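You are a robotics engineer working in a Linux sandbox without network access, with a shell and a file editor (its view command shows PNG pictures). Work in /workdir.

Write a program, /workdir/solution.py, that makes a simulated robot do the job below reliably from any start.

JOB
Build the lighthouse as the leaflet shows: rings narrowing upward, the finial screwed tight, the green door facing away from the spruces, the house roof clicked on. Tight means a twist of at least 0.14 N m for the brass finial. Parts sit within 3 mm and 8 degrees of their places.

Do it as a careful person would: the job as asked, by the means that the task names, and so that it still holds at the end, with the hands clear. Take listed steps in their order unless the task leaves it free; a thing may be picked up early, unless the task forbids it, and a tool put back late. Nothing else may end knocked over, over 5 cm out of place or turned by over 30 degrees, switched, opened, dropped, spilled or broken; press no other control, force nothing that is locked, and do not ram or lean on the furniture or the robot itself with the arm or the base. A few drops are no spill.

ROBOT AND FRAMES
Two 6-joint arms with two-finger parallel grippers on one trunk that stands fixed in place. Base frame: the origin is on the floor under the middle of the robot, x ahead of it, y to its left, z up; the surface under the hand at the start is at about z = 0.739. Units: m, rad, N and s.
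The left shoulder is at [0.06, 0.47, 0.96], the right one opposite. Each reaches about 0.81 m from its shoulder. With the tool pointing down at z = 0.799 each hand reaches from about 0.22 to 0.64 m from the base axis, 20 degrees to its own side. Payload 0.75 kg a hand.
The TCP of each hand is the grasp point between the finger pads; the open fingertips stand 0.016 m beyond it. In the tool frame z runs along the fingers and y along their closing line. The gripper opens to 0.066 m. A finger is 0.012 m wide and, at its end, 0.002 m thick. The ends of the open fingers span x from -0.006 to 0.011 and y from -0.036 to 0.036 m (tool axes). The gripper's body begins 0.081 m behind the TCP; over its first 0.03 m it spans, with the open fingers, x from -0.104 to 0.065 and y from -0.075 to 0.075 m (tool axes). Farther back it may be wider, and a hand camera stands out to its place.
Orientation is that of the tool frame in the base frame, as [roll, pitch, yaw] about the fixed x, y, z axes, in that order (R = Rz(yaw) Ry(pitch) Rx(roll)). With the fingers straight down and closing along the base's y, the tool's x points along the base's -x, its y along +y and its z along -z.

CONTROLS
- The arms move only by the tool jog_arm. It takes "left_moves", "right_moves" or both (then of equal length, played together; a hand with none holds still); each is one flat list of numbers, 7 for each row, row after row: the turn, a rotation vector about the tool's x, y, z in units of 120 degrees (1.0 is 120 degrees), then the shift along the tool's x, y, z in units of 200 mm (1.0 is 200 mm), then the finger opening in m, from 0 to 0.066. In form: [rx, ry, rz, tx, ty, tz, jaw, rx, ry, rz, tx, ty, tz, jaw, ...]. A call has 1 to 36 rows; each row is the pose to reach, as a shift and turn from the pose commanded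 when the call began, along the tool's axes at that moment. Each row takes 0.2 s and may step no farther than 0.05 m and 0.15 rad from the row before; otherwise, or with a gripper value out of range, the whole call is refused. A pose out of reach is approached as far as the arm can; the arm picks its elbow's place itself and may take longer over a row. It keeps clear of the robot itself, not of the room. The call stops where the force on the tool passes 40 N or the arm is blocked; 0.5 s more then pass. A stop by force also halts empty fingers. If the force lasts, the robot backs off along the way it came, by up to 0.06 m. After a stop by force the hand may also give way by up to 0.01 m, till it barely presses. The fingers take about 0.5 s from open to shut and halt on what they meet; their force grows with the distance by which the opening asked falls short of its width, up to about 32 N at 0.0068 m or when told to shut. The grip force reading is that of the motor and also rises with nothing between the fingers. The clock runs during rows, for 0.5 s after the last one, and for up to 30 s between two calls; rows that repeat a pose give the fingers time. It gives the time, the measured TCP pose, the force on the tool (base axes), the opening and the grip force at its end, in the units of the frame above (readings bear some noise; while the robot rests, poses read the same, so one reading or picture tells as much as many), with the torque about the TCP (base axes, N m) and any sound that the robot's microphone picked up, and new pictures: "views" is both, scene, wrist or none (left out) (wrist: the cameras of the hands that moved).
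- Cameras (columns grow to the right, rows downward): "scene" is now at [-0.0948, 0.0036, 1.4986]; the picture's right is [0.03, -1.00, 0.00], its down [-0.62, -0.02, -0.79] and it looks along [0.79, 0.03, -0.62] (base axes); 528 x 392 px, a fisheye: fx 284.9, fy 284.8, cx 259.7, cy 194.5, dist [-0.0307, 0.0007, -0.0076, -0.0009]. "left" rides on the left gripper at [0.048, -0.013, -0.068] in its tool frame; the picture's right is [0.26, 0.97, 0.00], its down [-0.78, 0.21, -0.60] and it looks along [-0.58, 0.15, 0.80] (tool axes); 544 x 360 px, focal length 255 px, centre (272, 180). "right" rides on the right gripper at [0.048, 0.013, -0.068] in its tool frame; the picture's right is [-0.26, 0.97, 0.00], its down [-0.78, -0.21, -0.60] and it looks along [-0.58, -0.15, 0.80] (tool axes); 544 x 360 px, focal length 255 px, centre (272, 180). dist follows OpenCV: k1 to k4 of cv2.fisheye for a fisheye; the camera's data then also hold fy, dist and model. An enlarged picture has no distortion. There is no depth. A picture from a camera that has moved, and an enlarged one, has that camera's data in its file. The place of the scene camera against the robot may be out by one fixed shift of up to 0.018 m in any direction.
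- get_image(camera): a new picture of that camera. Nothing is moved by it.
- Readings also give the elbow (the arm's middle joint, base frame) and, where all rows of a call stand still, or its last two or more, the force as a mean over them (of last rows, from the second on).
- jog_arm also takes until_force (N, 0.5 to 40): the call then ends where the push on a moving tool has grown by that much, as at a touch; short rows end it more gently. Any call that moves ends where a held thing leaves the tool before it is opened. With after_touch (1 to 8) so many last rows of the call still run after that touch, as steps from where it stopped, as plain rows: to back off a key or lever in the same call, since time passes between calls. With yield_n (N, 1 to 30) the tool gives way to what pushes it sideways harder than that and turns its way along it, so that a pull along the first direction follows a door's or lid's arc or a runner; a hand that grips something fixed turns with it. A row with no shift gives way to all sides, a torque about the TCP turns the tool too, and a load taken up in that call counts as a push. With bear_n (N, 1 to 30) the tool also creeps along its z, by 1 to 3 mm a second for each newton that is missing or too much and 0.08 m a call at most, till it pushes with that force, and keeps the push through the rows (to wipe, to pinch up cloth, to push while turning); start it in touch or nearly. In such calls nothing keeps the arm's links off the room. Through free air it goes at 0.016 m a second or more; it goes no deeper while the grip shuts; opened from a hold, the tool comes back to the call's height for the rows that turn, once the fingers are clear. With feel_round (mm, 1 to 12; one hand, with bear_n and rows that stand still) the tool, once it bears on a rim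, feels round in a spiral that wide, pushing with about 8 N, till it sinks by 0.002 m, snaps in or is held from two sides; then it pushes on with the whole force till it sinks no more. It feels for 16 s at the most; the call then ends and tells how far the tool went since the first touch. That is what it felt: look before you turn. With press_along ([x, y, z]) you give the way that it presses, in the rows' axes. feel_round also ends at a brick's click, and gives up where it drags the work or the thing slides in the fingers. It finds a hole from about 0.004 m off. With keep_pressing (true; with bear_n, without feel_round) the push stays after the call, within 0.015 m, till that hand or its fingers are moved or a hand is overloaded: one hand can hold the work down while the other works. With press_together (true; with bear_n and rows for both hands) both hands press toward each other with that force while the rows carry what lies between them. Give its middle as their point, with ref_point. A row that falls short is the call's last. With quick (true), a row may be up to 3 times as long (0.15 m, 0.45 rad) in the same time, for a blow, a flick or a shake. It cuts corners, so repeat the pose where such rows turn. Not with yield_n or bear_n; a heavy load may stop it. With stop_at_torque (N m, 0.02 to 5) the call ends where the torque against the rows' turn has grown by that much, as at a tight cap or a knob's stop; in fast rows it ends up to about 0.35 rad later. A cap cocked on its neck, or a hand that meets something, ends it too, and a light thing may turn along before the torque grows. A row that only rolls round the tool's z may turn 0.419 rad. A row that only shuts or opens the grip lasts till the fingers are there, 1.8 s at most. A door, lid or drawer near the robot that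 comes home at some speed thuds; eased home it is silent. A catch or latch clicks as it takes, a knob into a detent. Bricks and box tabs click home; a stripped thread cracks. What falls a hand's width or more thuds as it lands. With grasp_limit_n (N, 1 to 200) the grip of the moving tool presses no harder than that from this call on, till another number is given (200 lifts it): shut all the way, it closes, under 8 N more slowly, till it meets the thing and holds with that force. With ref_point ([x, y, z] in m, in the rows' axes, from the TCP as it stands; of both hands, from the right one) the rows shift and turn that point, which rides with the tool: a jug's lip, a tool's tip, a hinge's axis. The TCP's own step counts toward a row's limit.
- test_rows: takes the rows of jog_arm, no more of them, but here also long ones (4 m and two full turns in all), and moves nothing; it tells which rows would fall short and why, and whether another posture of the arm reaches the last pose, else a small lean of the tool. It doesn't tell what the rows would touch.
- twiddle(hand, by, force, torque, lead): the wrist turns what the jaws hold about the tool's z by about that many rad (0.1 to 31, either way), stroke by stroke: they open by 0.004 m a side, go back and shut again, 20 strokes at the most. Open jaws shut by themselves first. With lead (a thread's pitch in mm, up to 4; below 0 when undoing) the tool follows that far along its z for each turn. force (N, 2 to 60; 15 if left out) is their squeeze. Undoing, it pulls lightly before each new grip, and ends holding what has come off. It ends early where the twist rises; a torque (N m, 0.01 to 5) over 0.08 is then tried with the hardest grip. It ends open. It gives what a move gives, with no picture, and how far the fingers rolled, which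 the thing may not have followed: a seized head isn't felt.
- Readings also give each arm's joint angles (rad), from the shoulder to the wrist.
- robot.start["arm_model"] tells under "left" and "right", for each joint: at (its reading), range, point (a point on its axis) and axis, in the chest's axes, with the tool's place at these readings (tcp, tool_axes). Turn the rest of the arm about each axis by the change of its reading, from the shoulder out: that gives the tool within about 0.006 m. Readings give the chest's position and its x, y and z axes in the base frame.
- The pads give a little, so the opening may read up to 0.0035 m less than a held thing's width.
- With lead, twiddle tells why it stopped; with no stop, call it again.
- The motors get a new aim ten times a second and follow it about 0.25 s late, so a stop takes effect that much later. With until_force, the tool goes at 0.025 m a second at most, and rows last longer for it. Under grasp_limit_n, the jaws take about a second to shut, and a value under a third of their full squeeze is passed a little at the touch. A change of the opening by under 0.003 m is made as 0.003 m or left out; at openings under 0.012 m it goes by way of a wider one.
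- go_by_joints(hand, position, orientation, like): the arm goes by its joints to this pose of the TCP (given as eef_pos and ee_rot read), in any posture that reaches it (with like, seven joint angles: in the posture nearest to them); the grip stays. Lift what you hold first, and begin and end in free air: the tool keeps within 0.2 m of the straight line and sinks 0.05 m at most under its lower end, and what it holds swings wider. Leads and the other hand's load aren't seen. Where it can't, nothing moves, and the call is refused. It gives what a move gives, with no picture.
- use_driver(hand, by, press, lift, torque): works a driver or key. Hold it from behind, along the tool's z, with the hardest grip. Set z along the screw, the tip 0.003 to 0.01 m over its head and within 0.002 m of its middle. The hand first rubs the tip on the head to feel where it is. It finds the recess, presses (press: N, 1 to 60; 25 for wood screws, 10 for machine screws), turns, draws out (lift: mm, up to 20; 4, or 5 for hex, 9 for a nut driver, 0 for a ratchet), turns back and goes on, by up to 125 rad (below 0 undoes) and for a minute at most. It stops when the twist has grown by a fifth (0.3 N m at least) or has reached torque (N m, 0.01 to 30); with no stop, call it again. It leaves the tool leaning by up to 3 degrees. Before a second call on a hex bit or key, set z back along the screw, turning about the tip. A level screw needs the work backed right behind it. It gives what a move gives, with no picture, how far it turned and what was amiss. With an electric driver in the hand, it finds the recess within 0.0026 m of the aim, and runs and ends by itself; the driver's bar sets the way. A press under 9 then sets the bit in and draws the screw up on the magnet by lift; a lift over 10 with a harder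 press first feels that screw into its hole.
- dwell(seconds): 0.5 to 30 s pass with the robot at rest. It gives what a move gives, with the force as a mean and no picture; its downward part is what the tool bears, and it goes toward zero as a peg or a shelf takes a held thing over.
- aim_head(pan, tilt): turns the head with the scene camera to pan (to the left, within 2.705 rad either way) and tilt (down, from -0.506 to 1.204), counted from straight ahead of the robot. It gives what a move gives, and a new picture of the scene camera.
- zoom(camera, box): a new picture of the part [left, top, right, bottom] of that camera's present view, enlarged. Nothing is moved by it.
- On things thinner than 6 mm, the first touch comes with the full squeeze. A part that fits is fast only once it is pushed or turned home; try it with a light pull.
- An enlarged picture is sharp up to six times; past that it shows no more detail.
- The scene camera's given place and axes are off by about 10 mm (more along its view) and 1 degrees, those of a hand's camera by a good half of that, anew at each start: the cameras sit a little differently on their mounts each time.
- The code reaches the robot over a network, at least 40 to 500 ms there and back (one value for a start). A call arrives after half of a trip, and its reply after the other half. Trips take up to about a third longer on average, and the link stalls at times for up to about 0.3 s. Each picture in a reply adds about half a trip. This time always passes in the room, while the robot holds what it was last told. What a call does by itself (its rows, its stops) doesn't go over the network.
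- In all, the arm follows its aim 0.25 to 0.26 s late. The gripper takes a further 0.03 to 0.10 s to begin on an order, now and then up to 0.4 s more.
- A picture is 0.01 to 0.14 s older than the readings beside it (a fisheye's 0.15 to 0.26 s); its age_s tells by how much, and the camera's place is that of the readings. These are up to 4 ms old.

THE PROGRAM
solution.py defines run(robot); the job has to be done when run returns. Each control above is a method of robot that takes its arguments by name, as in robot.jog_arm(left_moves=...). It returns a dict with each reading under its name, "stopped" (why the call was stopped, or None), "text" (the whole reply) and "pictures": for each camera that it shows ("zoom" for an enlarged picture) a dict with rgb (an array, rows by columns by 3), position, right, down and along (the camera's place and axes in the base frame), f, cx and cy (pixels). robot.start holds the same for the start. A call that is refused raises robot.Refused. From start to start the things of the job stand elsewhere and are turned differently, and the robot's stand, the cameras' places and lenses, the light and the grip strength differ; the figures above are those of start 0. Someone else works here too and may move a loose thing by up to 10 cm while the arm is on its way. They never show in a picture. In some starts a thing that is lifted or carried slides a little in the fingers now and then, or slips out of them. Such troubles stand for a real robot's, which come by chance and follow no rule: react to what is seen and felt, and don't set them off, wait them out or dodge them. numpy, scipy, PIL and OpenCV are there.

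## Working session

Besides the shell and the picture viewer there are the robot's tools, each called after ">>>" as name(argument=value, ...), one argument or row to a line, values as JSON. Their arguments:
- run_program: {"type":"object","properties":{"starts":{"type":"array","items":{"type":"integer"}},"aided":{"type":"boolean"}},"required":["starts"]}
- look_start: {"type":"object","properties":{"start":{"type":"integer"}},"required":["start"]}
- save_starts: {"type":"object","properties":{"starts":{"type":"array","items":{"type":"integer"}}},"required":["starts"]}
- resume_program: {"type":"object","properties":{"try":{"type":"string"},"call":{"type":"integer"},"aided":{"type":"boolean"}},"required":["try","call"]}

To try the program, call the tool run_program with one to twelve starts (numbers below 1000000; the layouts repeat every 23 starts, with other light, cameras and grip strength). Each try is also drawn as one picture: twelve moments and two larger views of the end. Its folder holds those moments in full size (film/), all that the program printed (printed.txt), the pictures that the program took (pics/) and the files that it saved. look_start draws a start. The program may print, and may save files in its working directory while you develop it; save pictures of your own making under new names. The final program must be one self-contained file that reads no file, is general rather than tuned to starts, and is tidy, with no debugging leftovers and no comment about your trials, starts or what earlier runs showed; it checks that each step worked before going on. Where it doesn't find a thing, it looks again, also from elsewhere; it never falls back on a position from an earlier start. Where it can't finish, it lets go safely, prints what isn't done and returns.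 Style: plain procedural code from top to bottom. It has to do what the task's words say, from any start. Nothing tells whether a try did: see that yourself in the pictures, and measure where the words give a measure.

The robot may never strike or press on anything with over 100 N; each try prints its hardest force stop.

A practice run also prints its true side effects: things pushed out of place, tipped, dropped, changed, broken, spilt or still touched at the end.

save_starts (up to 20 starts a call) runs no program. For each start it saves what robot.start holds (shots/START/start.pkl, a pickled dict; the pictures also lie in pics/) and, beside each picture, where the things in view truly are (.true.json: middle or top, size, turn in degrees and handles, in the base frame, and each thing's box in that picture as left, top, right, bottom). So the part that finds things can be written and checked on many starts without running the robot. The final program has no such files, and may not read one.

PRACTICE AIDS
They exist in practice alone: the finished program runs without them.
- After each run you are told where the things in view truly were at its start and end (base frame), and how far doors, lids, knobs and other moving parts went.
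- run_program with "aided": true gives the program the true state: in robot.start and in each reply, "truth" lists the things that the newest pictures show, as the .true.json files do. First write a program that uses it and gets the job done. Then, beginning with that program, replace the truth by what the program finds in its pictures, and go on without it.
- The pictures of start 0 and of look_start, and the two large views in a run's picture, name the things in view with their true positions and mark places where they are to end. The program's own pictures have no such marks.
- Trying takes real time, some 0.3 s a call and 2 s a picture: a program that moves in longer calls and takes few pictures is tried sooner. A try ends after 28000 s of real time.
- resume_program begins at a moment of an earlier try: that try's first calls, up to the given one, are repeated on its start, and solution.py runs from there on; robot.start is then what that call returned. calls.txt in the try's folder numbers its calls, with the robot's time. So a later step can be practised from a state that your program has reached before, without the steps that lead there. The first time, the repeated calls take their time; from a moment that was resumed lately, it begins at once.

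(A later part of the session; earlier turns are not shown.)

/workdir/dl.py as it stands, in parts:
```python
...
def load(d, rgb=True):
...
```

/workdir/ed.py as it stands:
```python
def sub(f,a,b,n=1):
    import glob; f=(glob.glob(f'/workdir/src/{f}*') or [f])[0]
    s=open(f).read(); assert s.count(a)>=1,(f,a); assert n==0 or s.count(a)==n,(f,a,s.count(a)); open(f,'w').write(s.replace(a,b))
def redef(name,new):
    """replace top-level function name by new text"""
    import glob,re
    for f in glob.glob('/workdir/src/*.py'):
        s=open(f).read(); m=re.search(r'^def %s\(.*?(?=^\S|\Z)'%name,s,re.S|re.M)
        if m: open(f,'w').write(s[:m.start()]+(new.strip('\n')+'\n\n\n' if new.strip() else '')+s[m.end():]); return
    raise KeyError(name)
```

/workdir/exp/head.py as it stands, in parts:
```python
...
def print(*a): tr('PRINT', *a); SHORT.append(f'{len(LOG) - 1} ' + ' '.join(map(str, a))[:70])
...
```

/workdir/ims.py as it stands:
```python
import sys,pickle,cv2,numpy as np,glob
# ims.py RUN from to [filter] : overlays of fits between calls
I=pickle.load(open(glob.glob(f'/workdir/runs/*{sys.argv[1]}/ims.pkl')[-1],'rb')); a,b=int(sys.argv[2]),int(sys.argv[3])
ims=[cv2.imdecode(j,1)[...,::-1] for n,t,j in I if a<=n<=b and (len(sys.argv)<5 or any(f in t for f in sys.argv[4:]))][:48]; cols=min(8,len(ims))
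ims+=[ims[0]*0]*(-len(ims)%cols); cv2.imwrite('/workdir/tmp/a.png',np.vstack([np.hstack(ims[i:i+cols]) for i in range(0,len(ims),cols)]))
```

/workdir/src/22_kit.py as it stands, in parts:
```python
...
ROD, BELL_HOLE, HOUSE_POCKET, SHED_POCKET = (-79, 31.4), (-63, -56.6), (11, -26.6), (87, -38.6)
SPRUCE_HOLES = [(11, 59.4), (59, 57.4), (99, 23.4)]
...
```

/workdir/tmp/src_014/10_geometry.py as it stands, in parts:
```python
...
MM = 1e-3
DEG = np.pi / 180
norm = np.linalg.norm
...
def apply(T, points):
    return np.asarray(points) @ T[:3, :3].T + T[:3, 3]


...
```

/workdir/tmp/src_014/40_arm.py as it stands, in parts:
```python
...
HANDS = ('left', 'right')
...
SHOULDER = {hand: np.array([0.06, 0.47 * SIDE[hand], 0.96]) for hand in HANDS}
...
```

```bash
cd /workdir; awk '$1>=86' runs/015_start11/trace.txt | grep -v found | cut -c1-330 | head -90
```

```text
87 inspect [-1.4  0.1  1.2] [ 0.   0.  -2.1] 0.85 tilt 0
87 plan finial 1.4  g0.5r-15>-15G0
89 inspect [0.8 3.8 0.6] [-0.  -0.   4.7] 0.81 tilt 0
89 plan finial 1.3  g0.5r-15>-15G0
96 grip 0.0 () gap 20.0 off [-0.3  0.5  0.4] F [ 0.8 -0.3  2.6]
97   on 15.0 [ 379.8 -415.3  798.2] lag -2.0 F [-0.4 -0.4 -3.3]
98   on 25.0 [ 378.3 -415.4  823.2] lag -1.9 F [-0.8 -0.7 -3.7]
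100 inhand [3.7 0.3 0.4] [-0.2 -1.5  0. ] 0.85
100 seat [ 0.3 -0.4  0. ] [0.1 0.  0.2] [(106, 0.99), (330, 0.85)]
102 inhand [ 0.1  0.1 -0.5] [-0.3 -0.2  0.1] 0.79
102 seat [-0.1 -0.5 -0.1] [ 0.1 -0.   0.2] [(105, 0.98), (351, 0.83)]
102 PRINT saved
105   appr [-0.  -0.3  2.7] aim [0. 0.] rot [-0.2  0.1  0. ] F [ 1.7  2.5 -0.6]
106   on -2.9 [-0.1 -0.3  2.7] lag 3.1 F [5.3 5.  2.7]
107 height [-0.6  3.7 11.4] [ 6.6  3.5 23.9] 0.49
108   on 0.0 [ 0.1 -1.8  0.5] lag 0.9 F [ 3.6  3.2 -0.3]
109   on -2.9 [-0.4 -0.8 -0.4] lag 2.9 F [3.6 4.  0.5]
110   on -2.9 [-0.2 -1.4 -1.4] lag 4.9 F [5.1 3.9 3.5]
111 height [0.3 2.6 8.3] [ 1.3 -2.1 -0.9] 0.55
112 inhand [-0.   0.   0.2] [-0.2 -1.   0.1] 0.78
113 grip 0.0 (10,) gap 20.4 off [ 0.2  0.5 -5.1] F [5.5 5.4 3. ]
114 swing [-0.9 -1.3  4.4] z -1.8 rot [ 0.6 -0.3  0.6] F [5.4 6.6 1.6] M [-0.07, 0.07, 0.03] roll -0.018 gap 20.4 grip 11.1
115 swing [-1.3 -0.7  4.6] z -1.6 rot [ 0.7 -0.3  0.4] F [-3.1 -4.2  0. ] M [0.08, -0.03, 0.05] roll -0.040 gap 20.4 grip 11.2
116 swing [-1.6 -0.   4.7] z -1.5 rot [ 0.8 -0.   0.6] F [-2.3 -3.3 -1.7] M [0.1, -0.07, 0.04] roll -0.021 gap 20.4 grip 11.1
117 height [0.1 1.7 7.8] [-0.6 -0.1  5.3] 0.60
118 inhand [ 0.   0.  -0.7] [ 1.3 -0.4 -0.3] 0.83
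120 grip 0.049001951799563764 () gap 48.5 off [ 0.8 -0.7  0.3] F [2.6 4.  1.2]
122 height [0.1 2.  8.1] [ -1.1  -1.3 -11.2] 0.73
123 PRINT saved
123 stroke 14.999999999999995 150.0 [-0.2  0.  18.9]
127   appr [-0.9 -0.7 11.7] aim [-0. -0.] rot [ 0.2 -0.1  0.1] F [2.6 2.  1.9]
128    ~ twiddle fingers rolled: 0.942 | strokes: 3 | stopped: the twist at the wrist rose to the torque asked for
128 twiddle 3 0.05 [  7.5 -11.2  -0.4] z 7.7 rot [ -3.2   3.5 -14. ] F [2.4 1.9 0.9] M [-0.1, 0.04, 0.02] roll 0.007 gap 34.0 grip 0.1
129 height [0.1 2.9 7.1] [-0.9 -0.8  7.5] 0.76
130    ~ twiddle fingers rolled: 0.0 | strokes: 0 | stopped: the jaws are shut, and hold nothing
130 twiddle 6 0.05 [  8.6 -12.9   1.3] z 9.4 rot [ -3.3   3.6 -14.1] F [-2.  -3.9 -1.4] M [0.01, 0.01, 0.0] roll -0.000 gap 0.0 grip 0.0
131 height [0.1 3.  6.8] [-0.7 -0.4 -0.4] 0.71
132    ~ twiddle fingers rolled: 0.0 | strokes: 0 | stopped: the jaws are shut, and hold nothing
132 twiddle 6 0.05 [  8.6 -12.9   1.3] z 9.4 rot [ -3.3   3.6 -14.1] F [-2.1 -4.  -1.3] M [0.02, -0.01, -0.02] roll 0.014 gap 0.0 grip 0.1
133 height [0.2 3.  6.9] [-1.1 -1.2  3.5] 0.70
134    ~ twiddle fingers rolled: 0.0 | strokes: 0 | stopped: the jaws are shut, and hold nothing
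134 twiddle 12 0.05 [  8.6 -12.9   1.3] z 9.4 rot [ -3.3   3.6 -14.1] F [-2.2 -3.9 -1.3] M [0.0, -0.03, 0.0] roll -0.005 gap 0.0 grip 0.0
135 height [0.  3.  6.8] [-0.8 -0.2  4.9] 0.69
136    ~ twiddle fingers rolled: 0.0 | strokes: 0 | stopped: the jaws are shut, and hold nothing
136 twiddle 12 0.05 [  8.6 -12.9   1.3] z 9.4 rot [ -3.3   3.6 -14.1] F [-1.8 -4.  -1.3] M [-0.01, -0.03, -0.01] roll 0.006 gap 0.0 grip 0.1
137 height [0.1 3.  6.9] [-0.7 -0.6 12. ] 0.70
138    ~ twiddle fingers rolled: 0.0 | strokes: 0 | stopped: the jaws are shut, and hold nothing
138 twiddle 3 0.1 [  8.6 -12.9   1.3] z 9.4 rot [ -3.3   3.6 -14.1] F [-2.  -3.7 -1.4] M [0.03, -0.06, 0.03] roll -0.045 gap 0.0 grip 0.1
139 height [0.1 3.  6.9] [-0.7 -0.8 -7.4] 0.71
140    ~ twiddle fingers rolled: 0.0 | strokes: 0 | stopped: the jaws are shut, and hold nothing
140 twiddle 3 0.15 [  8.6 -12.9   1.3] z 9.4 rot [ -3.3   3.6 -14.1] F [-2.  -4.1 -1.2] M [-0.02, -0.01, 0.0] roll 0.002 gap 0.0 grip 0.1
141 height [0.2 2.9 7. ] [-1.1 -1.3 -1.7] 0.71
142    ~ twiddle fingers rolled: 0.0 | strokes: 0 | stopped: the jaws are shut, and hold nothing
142 twiddle 3 0.2 [  8.6 -12.9   1.3] z 9.4 rot [ -3.3   3.6 -14.1] F [-2.2 -3.8 -1.4] M [-0.01, -0.04, -0.01] roll 0.004 gap 0.0 grip 0.0
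143 height [0.1 3.  6.8] [-0.9 -0.8 -3.7] 0.72
144    ~ twiddle fingers rolled: 0.0 | strokes: 0 | stopped: the jaws are shut, and hold nothing
144 twiddle 3 0.3 [  8.6 -12.9   1.3] z 9.4 rot [ -3.3   3.6 -14.1] F [-2.  -3.9 -1.4] M [-0.03, -0.05, -0.01] roll 0.007 gap 0.0 grip 0.0
145 height [0.1 2.9 6.9] [-0.9 -1.  -8.5] 0.70
146    ~ twiddle fingers rolled: 0.0 | strokes: 0 | stopped: the jaws are shut, and hold nothing
146 twiddle 3 0.45 [  8.6 -12.9   1.3] z 9.4 rot [ -3.3   3.6 -14.1] F [-2.  -4.  -1.4] M [0.01, -0.03, -0.02] roll 0.012 gap 0.0 grip 0.0
147 height [0.2 3.  7. ] [-0.9 -1.3 -7.5] 0.73
148    ~ twiddle fingers rolled: 0.0 | strokes: 0 | stopped: the jaws are shut, and hold nothing
148 twiddle 3 0.7 [  8.6 -12.9   1.3] z 9.4 rot [ -3.3   3.6 -14.1] F [-1.8 -4.1 -1.5] M [0.01, -0.02, 0.0] roll -0.006 gap 0.0 grip 0.0
149 height [-0.   3.   6.8] [ -0.6   0.1 -10.6] 0.70
149 Traceback (most recent call last):
  File "solution.py", line 1945, in run
    try: body(Logged(robot))
         ~~~~^^^^^^^^^^^^^^^
  File "solution.py", line 1986, in body
    w = new_world(robot); get_bearings(w); part = w.parts[-1]; part.base.T = goal_of(w, part.base); part.base.mesh = dict(part.base.mesh, V=part.base.mesh['V'] * .01); mount(w, part)
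                                                                                                                                                                        ~~~~~^^^^^^^^^
  File "solution.py", line 1915, in g
    b = before(*a, **k) if before else None; r = f(*a, **k)
                                                 ~^^^^^^^^^
  File "solution.py", line 1838, in mount
    if put(w, arm, part, stop).seat is part:
       ~~~^^^^^^^^^^^^^^^^^^^^
  File "solution.py", line 1714, in put
    if insert(w, arm, part, stop, spin, tries) if stop.seat else set_down(w, arm, stop.T @ spin @ inv(arm.held)):
       ~~~~~~^^^^^^^^^^^^^^^^^^^^^^^^^^^^^^^^^
  File "solution.py", line 1736, in insert
    return screw_on(w, arm, part, goal)
  File "solution.py", line 1984, in screw_on
    raise SystemError('end')
SystemError: end
```

```bash
cd /workdir && awk '$1>=147 && $1<=325' runs/015_start8/trace.txt | grep -v -E 'found|grip 0' | cut -c1-200 | head -110
```

```text
147 inhand [-0.  -0.2 -1.4] [ 0.3  0.  -0.3] 0.87
147 seat [ 0.4  1.9 -0.2] [ 0.2 -0.1  0.1] [(22, 0.98), (16, 0.99)]
149 inhand [ 0.1 -0.  -0. ] [ 0.   0.7 -0. ] 0.87
149 seat [0.3 2.7 0.5] [0.  0.1 0. ] [(91, 0.98), (92, 0.98)]
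149 PRINT saved
152   appr [-0.3  1.3  2.8] aim [0. 0.] rot [ 0.4 -0.1  0.1] F [0.5 0.4 2.3]
153   on -4.1 [0.1 1.7 2.3] lag 3.9 F [ 5.7 -0.2 11.7]
154 height [ 0.3  3.  10.8] [ -0.7   0.4 -15. ] 0.75
155   on 0.0 [0.1 1.8 2.3] lag 3.9 F [-0.1  0.5  8.8]
156 height [ 1.3  3.2 10.6] [  8.7  -5.7 -21.9] 0.56
157 inhand [ 0.   0.  -0.3] [-0.3  3.1  0.4] 0.83
159 swing [-0.3  0.6  3. ] z 1.4 rot [ 0.2 -0.6 -0.1] F [5.1 2.4 2.2] M [0.02, -0.06, -0.03] roll -0.012 gap 19.7 grip 10.9
160 swing [ 0.7 -0.6  3.3] z 1.7 rot [ 0.  -0.  -0.2] F [-3.6 -4.4 -0.1] M [0.07, -0.05, 0.05] roll 0.004 gap 19.7 grip 11.5
161 swing [ 1.  -1.4  3.3] z 1.7 rot [ 0.1 -0.1 -0.4] F [-5.4 -5.7 -0.8] M [0.07, -0.06, 0.07] roll 0.019 gap 19.7 grip 11.3
162 height [-0.1  0.2  4.7] [1.4 0.5 0.5] 0.00
163 inhand [-0.5  0.2 -0.3] [ 0.4  6.5 -0.7] 0.78
165    ~ jog_arm heard: thud
167 height [ 0.1 -0.  -2.3] [ 0.5 -0.7 -0.5] 0.00
168 PRINT saved
168 stroke 45.0 90.0 [-5.4  0.  20.2]
172   appr [ 0.4  0.6 -1.6] aim [-0.  0.] rot [0.3 0.1 0.1] F [3.3 0.9 1.7]
174 gripped [-0.8  0.9 -0.3] z -1.9 rot [-0.1  0.1  0.1] F [3.2 0.9 1.4] M [-0.01, -0.06, -0.06] roll -0.001 gap 5.1 grip 7.2
175 swing [ 1.3 -0.5  0.3] z -1.8 rot [ 0.1 -0.4 -0. ] F [7.8 5.2 1.6] M [-0.05, 0.07, 0.04] roll -0.024 gap 5.0 grip 7.4
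176 swing [ 0.8 -2.5  1.5] z -1.1 rot [-0.1  0.3 -0.1] F [-7.1 -7.2  0.2] M [0.0, -0.04, 0.06] roll -0.040 gap 5.1 grip 6.9
180 height [ 1.3 -0.8 -0.7] [ -5.6  -9.7 -12. ] 0.27
183 gripped [-1.5  2.1  0.3] z -3.2 rot [-0.  -0.1  0.4] F [1.1 0.8 0.1] M [-0.02, -0.02, 0.0] roll -0.015 gap 5.1 grip 7.1
184 swing [1.  0.3 1.9] z -2.1 rot [ 0.2 -0.3  0.1] F [10.4  6.7  1. ] M [-0.09, 0.02, 0.02] roll -0.054 gap 5.0 grip 6.6
185 swing [-0.3 -1.9  4. ] z -0.5 rot [ 0.1 -0.6  0.2] F [-4.3 -6.9 -0.5] M [0.0, -0.04, -0.01] roll 0.009 gap 5.1 grip 7.0
189 height [-1.8 -2.6  7.9] [ -7.8  10.5 -17.7] 0.29
192 gripped [-2.3  0.5 -6.2] z 0.1 rot [-0.3  0.5  0.2] F [-0.3 -0.3 -0.5] M [0.04, -0.08, 0.02] roll -0.068 gap 5.2 grip 8.0
193 swing [-0.4 -0.4 -5. ] z 0.9 rot [-0.4  0.2  0.3] F [6.2 4.8 0. ] M [-0.05, 0.05, 0.0] roll -0.004 gap 5.0 grip 7.4
194 swing [ 0.4 -2.2 -1.1] z 4.3 rot [ 0.   0.4 -0.2] F [-5.4 -6.4 -3.6] M [-0.02, 0.07, 0.1] roll -0.090 gap 5.1 grip 7.2
198 height [-0.2 -1.1  4.4] [ 2.2  0.4 -5.3] 0.22
201 gripped [ 0.5 -0.2  5.1] z 10.9 rot [-0.1 -0.3 -0. ] F [-0.7 -0.3 -0.5] M [-0.02, 0.1, 0.08] roll 0.013 gap 0.0 grip 4.7
202 swing [ 0.5 -3.6  0.5] z 5.9 rot [-0.2  0.  -0. ] F [ 7.4  3.3 -0.3] M [-0.04, 0.08, 0.03] roll -0.007 gap 0.0 grip 4.9
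203 swing [-0.6  1.1  5.1] z 10.0 rot [ 0.2 -0.3  0.1] F [-6.5 -5.6 -0.9] M [0.07, -0.02, 0.07] roll 0.002 gap 0.0 grip 4.5
207 height [-0.1 -3.   9.1] [-4.7 -1.3  2.3] 0.23
216 height [ 0.1 -0.3 10.7] [ 2.6 -1.3  0.4] 0.06
225 height [ 0.5 -1.7 11. ] [-6.2 -4.4  0.3] 0.12
228 gripped [-0.2  0.1  1.4] z 11.5 rot [ 0.1 -0.1 -0.1] F [-0.7 -0.4 -0.6] M [0.01, -0.01, -0.02] roll 0.008 gap 0.0 grip 6.1
229 swing [1.2 0.3 0.3] z 9.9 rot [-0.2 -0.  -0.1] F [6.8 5.  0.9] M [-0.06, 0.11, 0.06] roll -0.026 gap 0.0 grip 6.2
230 swing [0.8 0.6 5.3] z 14.4 rot [ 0.6 -0.1  0. ] F [-6.9 -6.8 -2.6] M [0.09, -0.03, 0.04] roll 0.037 gap 0.0 grip 6.6
234 height [ 1.4 -2.3 10.8] [ -9.2 -10.3   5.6] 0.27
237 gripped [ 0.   0.  -0.2] z 12.4 rot [0.  0.1 0. ] F [ 1.   0.3 -0.6] M [-0.05, 0.09, 0.1] roll -0.010 gap 0.0 grip 5.9
238 swing [-0.5 -0.4 -1.5] z 10.6 rot [ 0.3  0.2 -0.2] F [ 5.8  3.3 -0.3] M [-0.06, 0.07, -0.03] roll 0.020 gap 0.0 grip 6.4
239 swing [0.7 1.1 5.1] z 16.7 rot [ 0.6 -0.2 -0.2] F [-5.9 -6.7 -1.1] M [0.05, -0.05, 0.04] roll 0.010 gap 0.0 grip 6.3
243 height [ 1.6 -0.5 10.8] [ -0.6 -11.6  14.4] 0.47
252 height [ 0.8 -0.2 10.8] [ 2.4 -6.1  1.5] 0.21
255 gripped [1.2 0.2 4.2] z 10.7 rot [ 0.  -0.2 -0.2] F [2.2 0.7 0.1] M [-0.01, 0.1, 0.02] roll 0.056 gap 0.0 grip 26.2
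256 swing [ 1.4 -0.3  2.5] z 8.6 rot [ 0.3  0.  -0.3] F [6.1 4.9 0.6] M [-0.03, 0.11, 0.0] roll 0.033 gap 0.0 grip 26.0
257 swing [1.7 1.  7. ] z 12.6 rot [ 1.  -0.6 -0.1] F [-6.1 -7.  -1.2] M [0.09, -0.05, 0.08] roll 0.011 gap 0.0 grip 26.0
261 height [ 1.7 -1.4 10.4] [ -5.2 -12.4   8.1] 0.36
264 gripped [-0.1  0.7  3.9] z 20.0 rot [ 0.3 -0.2  0.1] F [-1.  -0.4 -0.3] M [-0.03, -0.03, 0.01] roll -0.031 gap 0.0 grip 5.9
265 swing [-1.  -1.2 -5.6] z 10.0 rot [-0.2  0.5  0.1] F [ 4.9  3.5 -0.3] M [0.07, -0.07, 0.0] roll 0.007 gap 0.0 grip 6.0
266 swing [0.  0.8 1.9] z 17.0 rot [0.4 0.1 0. ] F [-6.  -6.6 -1.5] M [0.09, -0.01, 0.05] roll 0.028 gap 0.0 grip 6.1
270 height [ 1.2 -1.9 11.1] [-6.2 -9.2 -1.6] 0.28
273 gripped [0.7 0.4 4.6] z 9.4 rot [ 0.1 -0.2 -0.1] F [1.8 0.6 0. ] M [-0.02, 0.08, 0.08] roll -0.001 gap 0.0 grip 20.2
274 swing [0.3 0.8 4.2] z 8.4 rot [ 0.5 -0.2 -0.1] F [6.7 4.5 1.3] M [-0.04, 0.09, -0.02] roll 0.034 gap 0.0 grip 20.1
275 swing [1.1 1.8 5. ] z 8.7 rot [ 0.7 -0.2 -0.1] F [-5.5 -6.  -1.8] M [0.1, -0.03, 0.07] roll 0.023 gap 0.0 grip 20.2
279 height [ 0.1  0.3 10.8] [ 5.1 -0.8 -1.8] 0.07
282 gripped [0.9 0.  1.1] z 14.5 rot [ 0.1 -0.1 -0.3] F [ 0.3  0.3 -0.5] M [0.01, 0.11, 0.05] roll 0.043 gap 0.0 grip 6.3
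283 swing [-0.9 -1.3 -2.4] z 10.5 rot [-0.1  0.2 -0. ] F [5.4 3.7 0.5] M [-0.04, 0.07, 0.03] roll -0.011 gap 0.0 grip 6.0
284 swing [-0.4  0.2  3.2] z 15.6 rot [ 0.5 -0.   0.3] F [-5.6 -6.4 -1.9] M [0.08, -0.05, 0.07] roll 0.010 gap 0.0 grip 6.2
288 height [ 1.4 -0.2 10.8] [  1.  -10.4  19.9] 0.29
291 gripped [0.5 0.7 5.5] z 15.9 rot [ 0.2 -0.3 -0.1] F [-3.6 -1.4 -1. ] M [0.0, -0.03, 0.02] roll -0.035 gap 0.0 grip 6.4
292 swing [-0.9  0.1 -0.2] z 9.7 rot [0.1 0.2 0. ] F [7.3 4.5 0.6] M [-0.07, 0.12, 0.04] roll -0.012 gap 0.0 grip 6.3
293 swing [0.1 1.1 4.6] z 14.0 rot [0.4 0.1 0. ] F [-6.5 -7.2 -0.6] M [0.11, -0.06, 0.05] roll 0.046 gap 0.0 grip 5.9
297 height [ 0.7 -2.6 11.1] [-12.2  -6.8 -12.8] 0.29
300 gripped [ 0.9 -0.1  6.2] z 20.7 rot [ 0.2 -0.4 -0.2] F [-2.3 -1.  -0.8] M [-0.03, 0.02, 0.0] roll 0.012 gap 0.0 grip 19.5
301 swing [-2.4 -1.2 -3.8] z 10.2 rot [-0.1 -0.   0.2] F [7.4 4.4 0.7] M [-0.05, 0.07, 0.03] roll -0.017 gap 0.0 grip 20.5
302 swing [-0.1  0.4  1.9] z 15.4 rot [0.2 0.3 0.4] F [-6.3 -6.1 -1.3] M [0.05, -0.07, 0.04] roll 0.011 gap 0.0 grip 19.8
306 height [ 0.3 -2.6 11. ] [-11.7  -4.8 -15.9] 0.17
309 gripped [1.  0.7 5.4] z 13.1 rot [ 0.3 -0.5 -0. ] F [ 0.2  0.  -0.3] M [-0.01, 0.01, -0.01] roll 0.013 gap 0.0 grip 26.0
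310 swing [-0.3 -3.6 -1.4] z 5.8 rot [ 0.1  0.2 -0.1] F [8.  2.7 0.1] M [-0.08, 0.08, 0.03] roll -0.029 gap 0.0 grip 26.3
311 swing [-0.8  1.4  3.5] z 10.1 rot [ 0.4 -0.1  0.3] F [-6.4 -6.7 -0.4] M [0.09, -0.03, 0.05] roll 0.030 gap 0.0 grip 25.9
315 height [ 0.1 -1.9 10. ] [-2.6 -1.8  6. ] 0.20
318 gripped [-0.5  0.8 -2.5] z 5.4 rot [-0.   0.1 -0.2] F [1.2 0.3 0.3] M [0.08, -0.14, -0.07] roll -0.044 gap 5.1 grip 6.9
319 swing [ 0.1 -1.6 -1.9] z 5.5 rot [-0.1 -0.2 -0.2] F [7.1 4.1 0. ] M [-0.08, 0.12, 0.01] roll 0.003 gap 5.0 grip 6.9
320    ~ jog_arm stopped in row 7 (right hand): the held thing left the tool; the commanded pose is now the measured one
320 PRINT finial: stopped in row 7 (right hand): the held thing left the tool; the commanded pose is now the measured one
325 ledge moved 1.9
```

```bash
cd /workdir && awk '$1>=80 && $1<=240' runs/015_start6/trace.txt | grep -v -E 'found [^f]' | cut -c1-200 | head -70
```

```text
84 found finial [ 376.3 -242.7  748.3] tilt 0 0.85
84 ===== finial 203s
84 plan finial 1.5  g0.3r-15>-15G0
86 inspect [ 0.1 -0.5  0.9] [ 0.  -0.   6.9] 0.88 tilt 0
86 plan finial 1.4  g0.2r-15>-15G0
88 inspect [-1.2  1.3  0.1] [-0.  -0.  -0.8] 0.88 tilt 0
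88 plan finial 1.4  g0.5r-15>-15G0
94 grip 0.0 () gap 19.8 off [1.1 1.1 0.2] F [-2.7 -2.2  1.9]
95   on 15.0 [ 375.9 -241.1  782.5] lag -0.7 F [ 0.4 -0.4 -2.9]
96   on 25.0 [ 376.1 -241.7  808.3] lag 0.1 F [ 0.9 -0.2 -3. ]
98 inhand [-1.1  0.2 -0.5] [-0.3 -2.1  0.1] 0.89
98 seat [-0.3  0.4 -0.5] [ 0.2 -0.  -0. ] [(123, 0.97), (290, 0.79)]
100 inhand [-0.1 -0.1  0.2] [ 0.2 -0.2 -0. ] 0.88
100 seat [-0.1  0.4  0. ] [ 0.2 -0.1  0. ] [(134, 0.94), (311, 0.79)]
100 PRINT saved
103   appr [-0.7  1.1  2.3] aim [0. 0.] rot [0.2 0.1 0.3] F [7.2 6.3 2.8]
104   on -2.9 [-0.7  1.   2.3] lag 2.7 F [7.1 4.8 3.8]
105   on -2.9 [-0.7  1.   2.3] lag 5.5 F [6.1 5.2 4.4]
106   on -2.9 [-0.8  1.   2.2] lag 8.3 F [5.5 3.7 4.8]
107   on -2.9 [-0.8  1.   2.2] lag 11.2 F [2.  2.5 5.1]
108 height [ 0.5  1.5 10.2] [-1.5 -2.3 10.7] 0.84
109   on 0.0 [-0.8  1.   2.2] lag 11.2 F [4.9 3.2 7.3]
110 height [ 0.4  1.6 10.1] [-1.2 -1.6 12.5] 0.84
111 inhand [ 0.2  0.  -0.3] [-0.   0.3  0. ] 0.89
112 grip 0.0 (10,) gap 20.1 off [ -3.5   0.8 -10.7] F [5.3 4.2 6.9]
113 swing [-0.1 -0.5  6.9] z -2.0 rot [ 0.5 -0.2  0.1] F [1.9 1.8 2.8] M [-0.05, 0.02, 0.03] roll -0.031 gap 20.5 grip 9.2
114 swing [0.5 0.1 6. ] z -2.9 rot [ 0.5 -0.2 -0.5] F [-3.2 -3.4  5.8] M [-0.09, 0.14, 0.0] roll -0.000 gap 20.5 grip 8.7
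115 swing [1.3 0.  5.5] z -3.4 rot [ 0.3 -0.5 -0.1] F [-5.  -6.1  1.9] M [0.02, -0.06, 0.04] roll -0.035 gap 20.5 grip 8.7
116 height [ 0.1 -1.2  7. ] [ -0.2  -1.6 -17. ] 0.62
117 inhand [ 1.9 -0.1 -2.6] [ 1.  -2.3 -0.2] 0.83
119 grip 0.048688391924495394 () gap 48.5 off [0.2 0.1 1.8] F [2.4 2.2 1.6]
121 height [-0.1 -0.8  7. ] [  1.   -1.  -34.7] 0.81
122 PRINT saved
122 stroke 7.500000000000012 165.0 [ 1.6  0.  18.7]
126   appr [ 1.5  0.6 -6.8] aim [-0. -0.] rot [-0.8  0.9 -0.3] F [-2.8 -2.1 -1.4]
128 grip 0.0 (6,) gap 17.5 off [-1.9  0.1  0.3] F [-0.5 -0.2  1.2]
128 gripped [-1.1  1.6 -0.1] z -6.9 rot [-0.2  0.   0.1] F [-0.5 -0.2  1.2] M [-0.08, 0.09, 0.0] roll 0.016 gap 17.5 grip 8.4
129 swing [ 4.2  2.  -0.1] z -7.5 rot [ 0.7 -0.7 -0.2] F [11.1  9.8  2.3] M [-0.02, 0.09, 0.02] roll -0.012 gap 17.5 grip 7.8
130 swing [ 5.  -2.3  0.4] z -7.4 rot [-0.  -0.7 -0.5] F [-4.8 -9.  -2. ] M [0.0, -0.06, 0.05] roll -0.045 gap 17.5 grip 6.2
132 grip 0.036 () gap 35.6 off [-0.1  0.9 -0.4] F [-2.8 -2.8 -1.8]
134 height [-0.6 -1.8  8.6] [-5.1  3.4 -0.1] 0.81
137 grip 0.0 (6,) gap 21.1 off [-1.6 -0.8 -2.7] F [0.1 0.5 0.1]
137 gripped [-0.   1.5  2.9] z 5.9 rot [ 0.5 -0.4  0.2] F [0.1 0.5 0.1] M [-0.03, 0.06, -0.01] roll 0.019 gap 21.1 grip 8.4
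138 swing [ 4.  -0.6  3.2] z 5.7 rot [ 0.6 -1.  -0.2] F [5.4 3.4 0.6] M [0.14, -0.13, 0.0] roll 0.001 gap 21.1 grip 7.6
139 swing [ 4.1 -4.2  3.6] z 5.6 rot [-0.  -0.6  0. ] F [ -9.7 -13.2  -0.1] M [-0.04, 0.03, 0.13] roll -0.136 gap 21.1 grip 8.0
141 grip 0.036 () gap 36.0 off [-0.3  1.9  0.7] F [4.2 4.  2.8]
143 height [-0.2 -1.7  8.3] [-0.1  0.1 -6.6] 0.86
146 grip 0.0 (6,) gap 21.1 off [-1.2 -0.1 -4.5] F [-1. -1.  1.]
146 gripped [-0.3  0.5  4.6] z 13.5 rot [ 0.5 -0.2  0. ] F [-1. -1.  1.] M [-0.16, 0.1, -0.04] roll 0.062 gap 21.1 grip 6.4
147 swing [ 2.4 -0.9  3.3] z 11.8 rot [ 0.2 -0.6 -0.3] F [4.1 2.  0.6] M [0.02, 0.05, 0.01] roll -0.004 gap 20.8 grip 4.8
148 swing [ 4.5 -2.9  3.9] z 11.8 rot [ 0.5 -0.9 -0.1] F [-3.8 -7.1 -1.1] M [-0.01, -0.05, 0.05] roll -0.046 gap 20.8 grip 6.2
150 grip 0.036 () gap 36.0 off [-0.4  1.6 -3.5] F [-0.6 -0.8  0. ]
152 height [ 0.  -2.   8.2] [ 0.3 -1.8  0.4] 0.84
155 grip 0.0 (6,) gap 21.5 off [-0.3 -1.1 -0.9] F [1.9 1.7 1.8]
155 gripped [0.8 0.7 0.9] z 9.1 rot [ 0.2 -0.3 -0.3] F [1.9 1.7 1.8] M [-0.12, 0.05, 0.0] roll 0.014 gap 21.5 grip 4.4
156 swing [ 2.8 -1.8  0.8] z 8.5 rot [ 0.3 -0.4 -0.3] F [8.2 5.3 1.9] M [-0.04, 0.11, 0.07] roll -0.064 gap 20.5 grip 5.8
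157 swing [ 3.9 -2.9  1.4] z 8.6 rot [-0.  -0.6 -0.7] F [-7.3 -9.3 -0.7] M [0.01, -0.04, 0.02] roll -0.015 gap 20.8 grip 6.4
159 grip 0.036 () gap 35.6 off [-1.2  1.  -9. ] F [-2.3 -2.1 -0.6]
161 height [-0.2 -2.1  7.8] [ 0.8 -0.7 -3.4] 0.81
164 grip 0.0 (6,) gap 21.1 off [-0.2 -0.7  0.2] F [1.1 0.7 1.7]
164 gripped [ 0.5  0.6 -0.2] z 6.5 rot [ 0.2 -0.1 -0. ] F [1.1 0.7 1.7] M [0.03, -0.11, 0.03] roll -0.045 gap 21.1 grip 8.4
165 swing [ 2.2 -2.   0.5] z 6.7 rot [ 0.  -0.2 -0.3] F [-0.5 -2.  -5.8] M [0.09, -0.09, 0.0] roll 0.002 gap 20.8 grip 5.4
166 swing [ 4.4 -3.1  3.8] z 9.5 rot [ 0.3 -0.6 -0.5] F [-5.5 -9.2 -1.9] M [0.04, 0.0, 0.05] roll -0.045 gap 20.8 grip 4.9
168 grip 0.036 () gap 35.6 off [-0.3  0.3 -0.6] F [-0.8 -1.1 -0.4]
170 height [-0.3 -2.1  7.4] [ 1.  -0.2  7.4] 0.82
173 grip 0.0 (6,) gap 21.1 off [-0.3 -0.9 -1.1] F [-0.3 -0.4  0.3]
173 gripped [0.7 0.6 1.1] z 8.8 rot [ 0.3 -0.3  0. ] F [-0.3 -0.4  0.3] M [0.07, -0.09, -0.04] roll 0.025 gap 21.1 grip 7.2
174 swing [ 2.6 -1.9  2.1] z 9.3 rot [ 0.4 -0.5 -0.1] F [6.4 2.8 0.1] M [0.02, -0.05, 0.07] roll -0.072 gap 21.1 grip 6.0
175 swing [ 3.9 -3.2  3.7] z 10.5 rot [ 0.3 -0.5 -0.4] F [-6.5 -8.3 -2.1] M [0.03, -0.08, 0.04] roll -0.030 gap 20.8 grip 6.0
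176    ~ jog_arm stopped in row 2 (right hand): the held thing left the tool; the commanded pose is now the measured one
```

View /workdir/runs/015_start6/film.png

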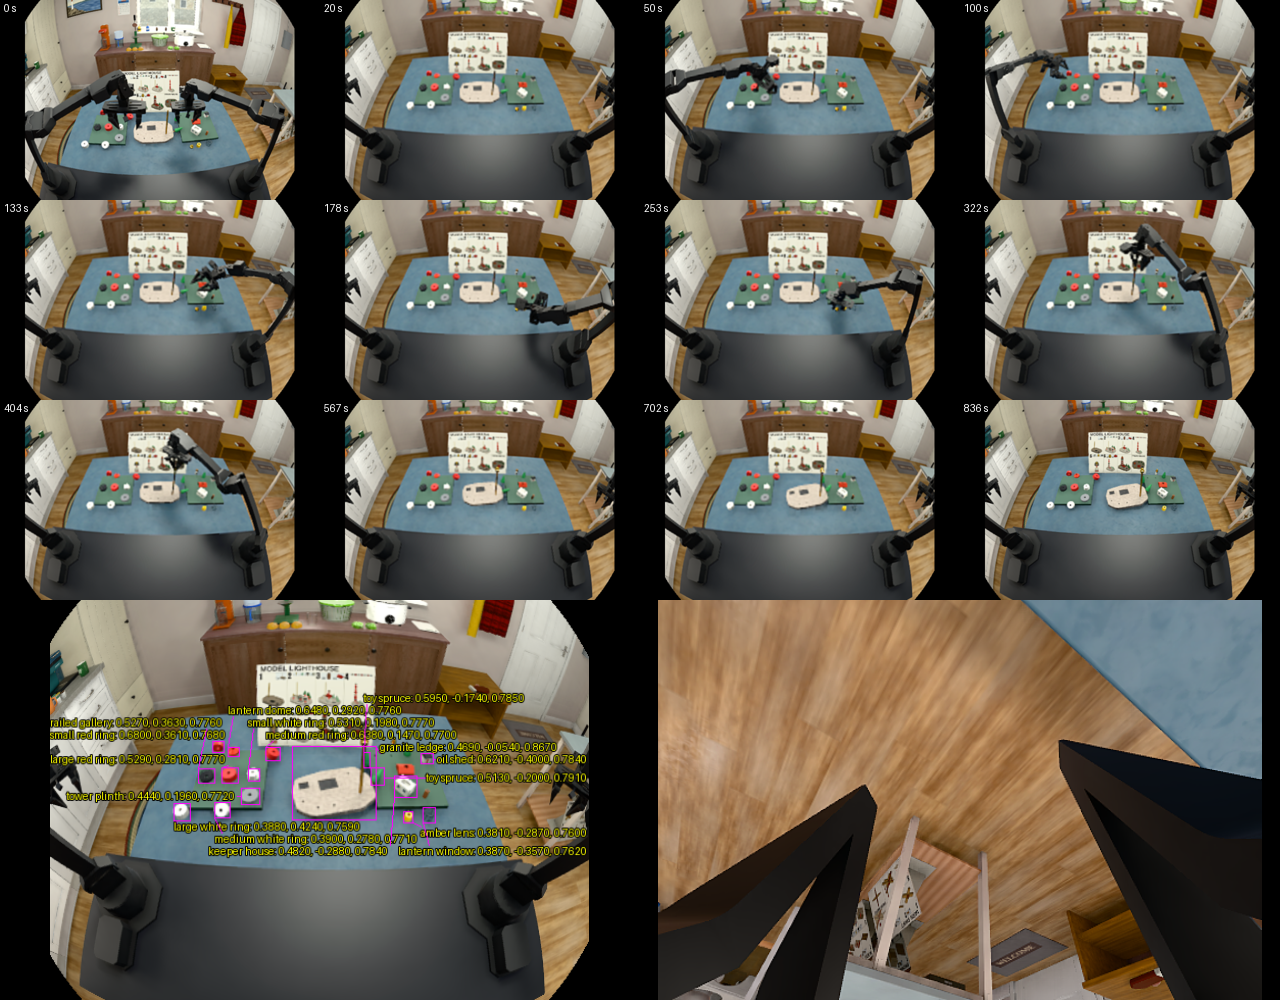

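```bash
cd /workdir
cat > tmp/r1.py <<'E'
exec(open('tmp/d1.py').read().split("if __name__")[0])
for st in range(12):
    M=pickle.load(open(f'tmp/mos{st}.pkl','rb')); W=M['W']
    print(st,np.round(W[:2,3],2),round(np.arctan2(W[1,0],W[0,0])/DEG),np.array([min(norm((apply(W,[a[0]*MM,a[1]*MM,0])-SHOULDER[h])[:2]) for h in HANDS) for a in (ROD,BELL_HOLE,*SPRUCE_HOLES,SHED_POCKET,HOUSE_POCKET)]),np.array([norm((apply(W,[a[0]*MM,a[1]*MM,0])-SHOULDER['right'])[:2]) for a in (BELL_HOLE,*SPRUCE_HOLES,SHED_POCKET,HOUSE_POCKET)]))
E
python3 tmp/r1.py; python3 ims.py 015_start6 98 180; cp tmp/a.png tmp/b.png;  python3 cp.py 015_start8 3 544 147 149 157 163 154 162; python3 -c "
import cv2,numpy as np
a,b=cv2.imread('tmp/a.png'),cv2.imread('tmp/b.png'); b=cv2.resize(b,(a.shape[1],b.shape[0]*a.shape[1]//b.shape[1])); cv2.imwrite('tmp/a.png',np.vstack([a,b]))"
```

```text
0 [ 0.47 -0.05] -55 [0.6  0.55 0.64 0.63 0.6  0.54 0.56] [0.55 0.64 0.63 0.6  0.54 0.56]
1 [ 0.47 -0.03] -170 [0.65 0.64 0.56 0.52 0.51 0.56 0.61] [0.68 0.56 0.52 0.51 0.56 0.61]
2 [0.49 0.02] -69 [0.56 0.54 0.65 0.68 0.63 0.58 0.62] [0.63 0.7  0.68 0.63 0.58 0.62]
3 [0.5 0. ] -91 [0.61 0.56 0.68 0.65 0.59 0.56 0.62] [0.66 0.68 0.65 0.59 0.56 0.62]
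4 [0.53 0.06] -36 [0.54 0.57 0.63 0.67 0.71 0.69 0.63] [0.66 0.77 0.77 0.75 0.69 0.69]
5 [ 0.48 -0.  ] 2 [0.56 0.54 0.59 0.63 0.68 0.67 0.62] [0.54 0.68 0.71 0.71 0.67 0.62]
6 [ 0.5  -0.02] 93 [0.56 0.64 0.6  0.58 0.57 0.62 0.66] [0.64 0.6  0.64 0.69 0.72 0.66]
7 [ 0.49 -0.02] -86 [0.61 0.57 0.66 0.64 0.59 0.55 0.6 ] [0.63 0.66 0.64 0.59 0.55 0.6 ]
8 [ 0.5  -0.13] -97 [0.63 0.56 0.59 0.56 0.51 0.47 0.53] [0.56 0.59 0.56 0.51 0.47 0.53]
9 [ 0.53 -0.01] -84 [0.63 0.59 0.7  0.67 0.62 0.57 0.63] [0.66 0.7  0.67 0.62 0.57 0.63]
10 [0.57 0.05] 90 [0.66 0.73 0.61 0.59 0.59 0.64 0.68] [0.73 0.7  0.73 0.78 0.81 0.75]
11 [ 0.48 -0.05] -1 [0.56 0.5  0.63 0.67 0.68 0.63 0.58] [0.5  0.64 0.67 0.68 0.63 0.58]
```

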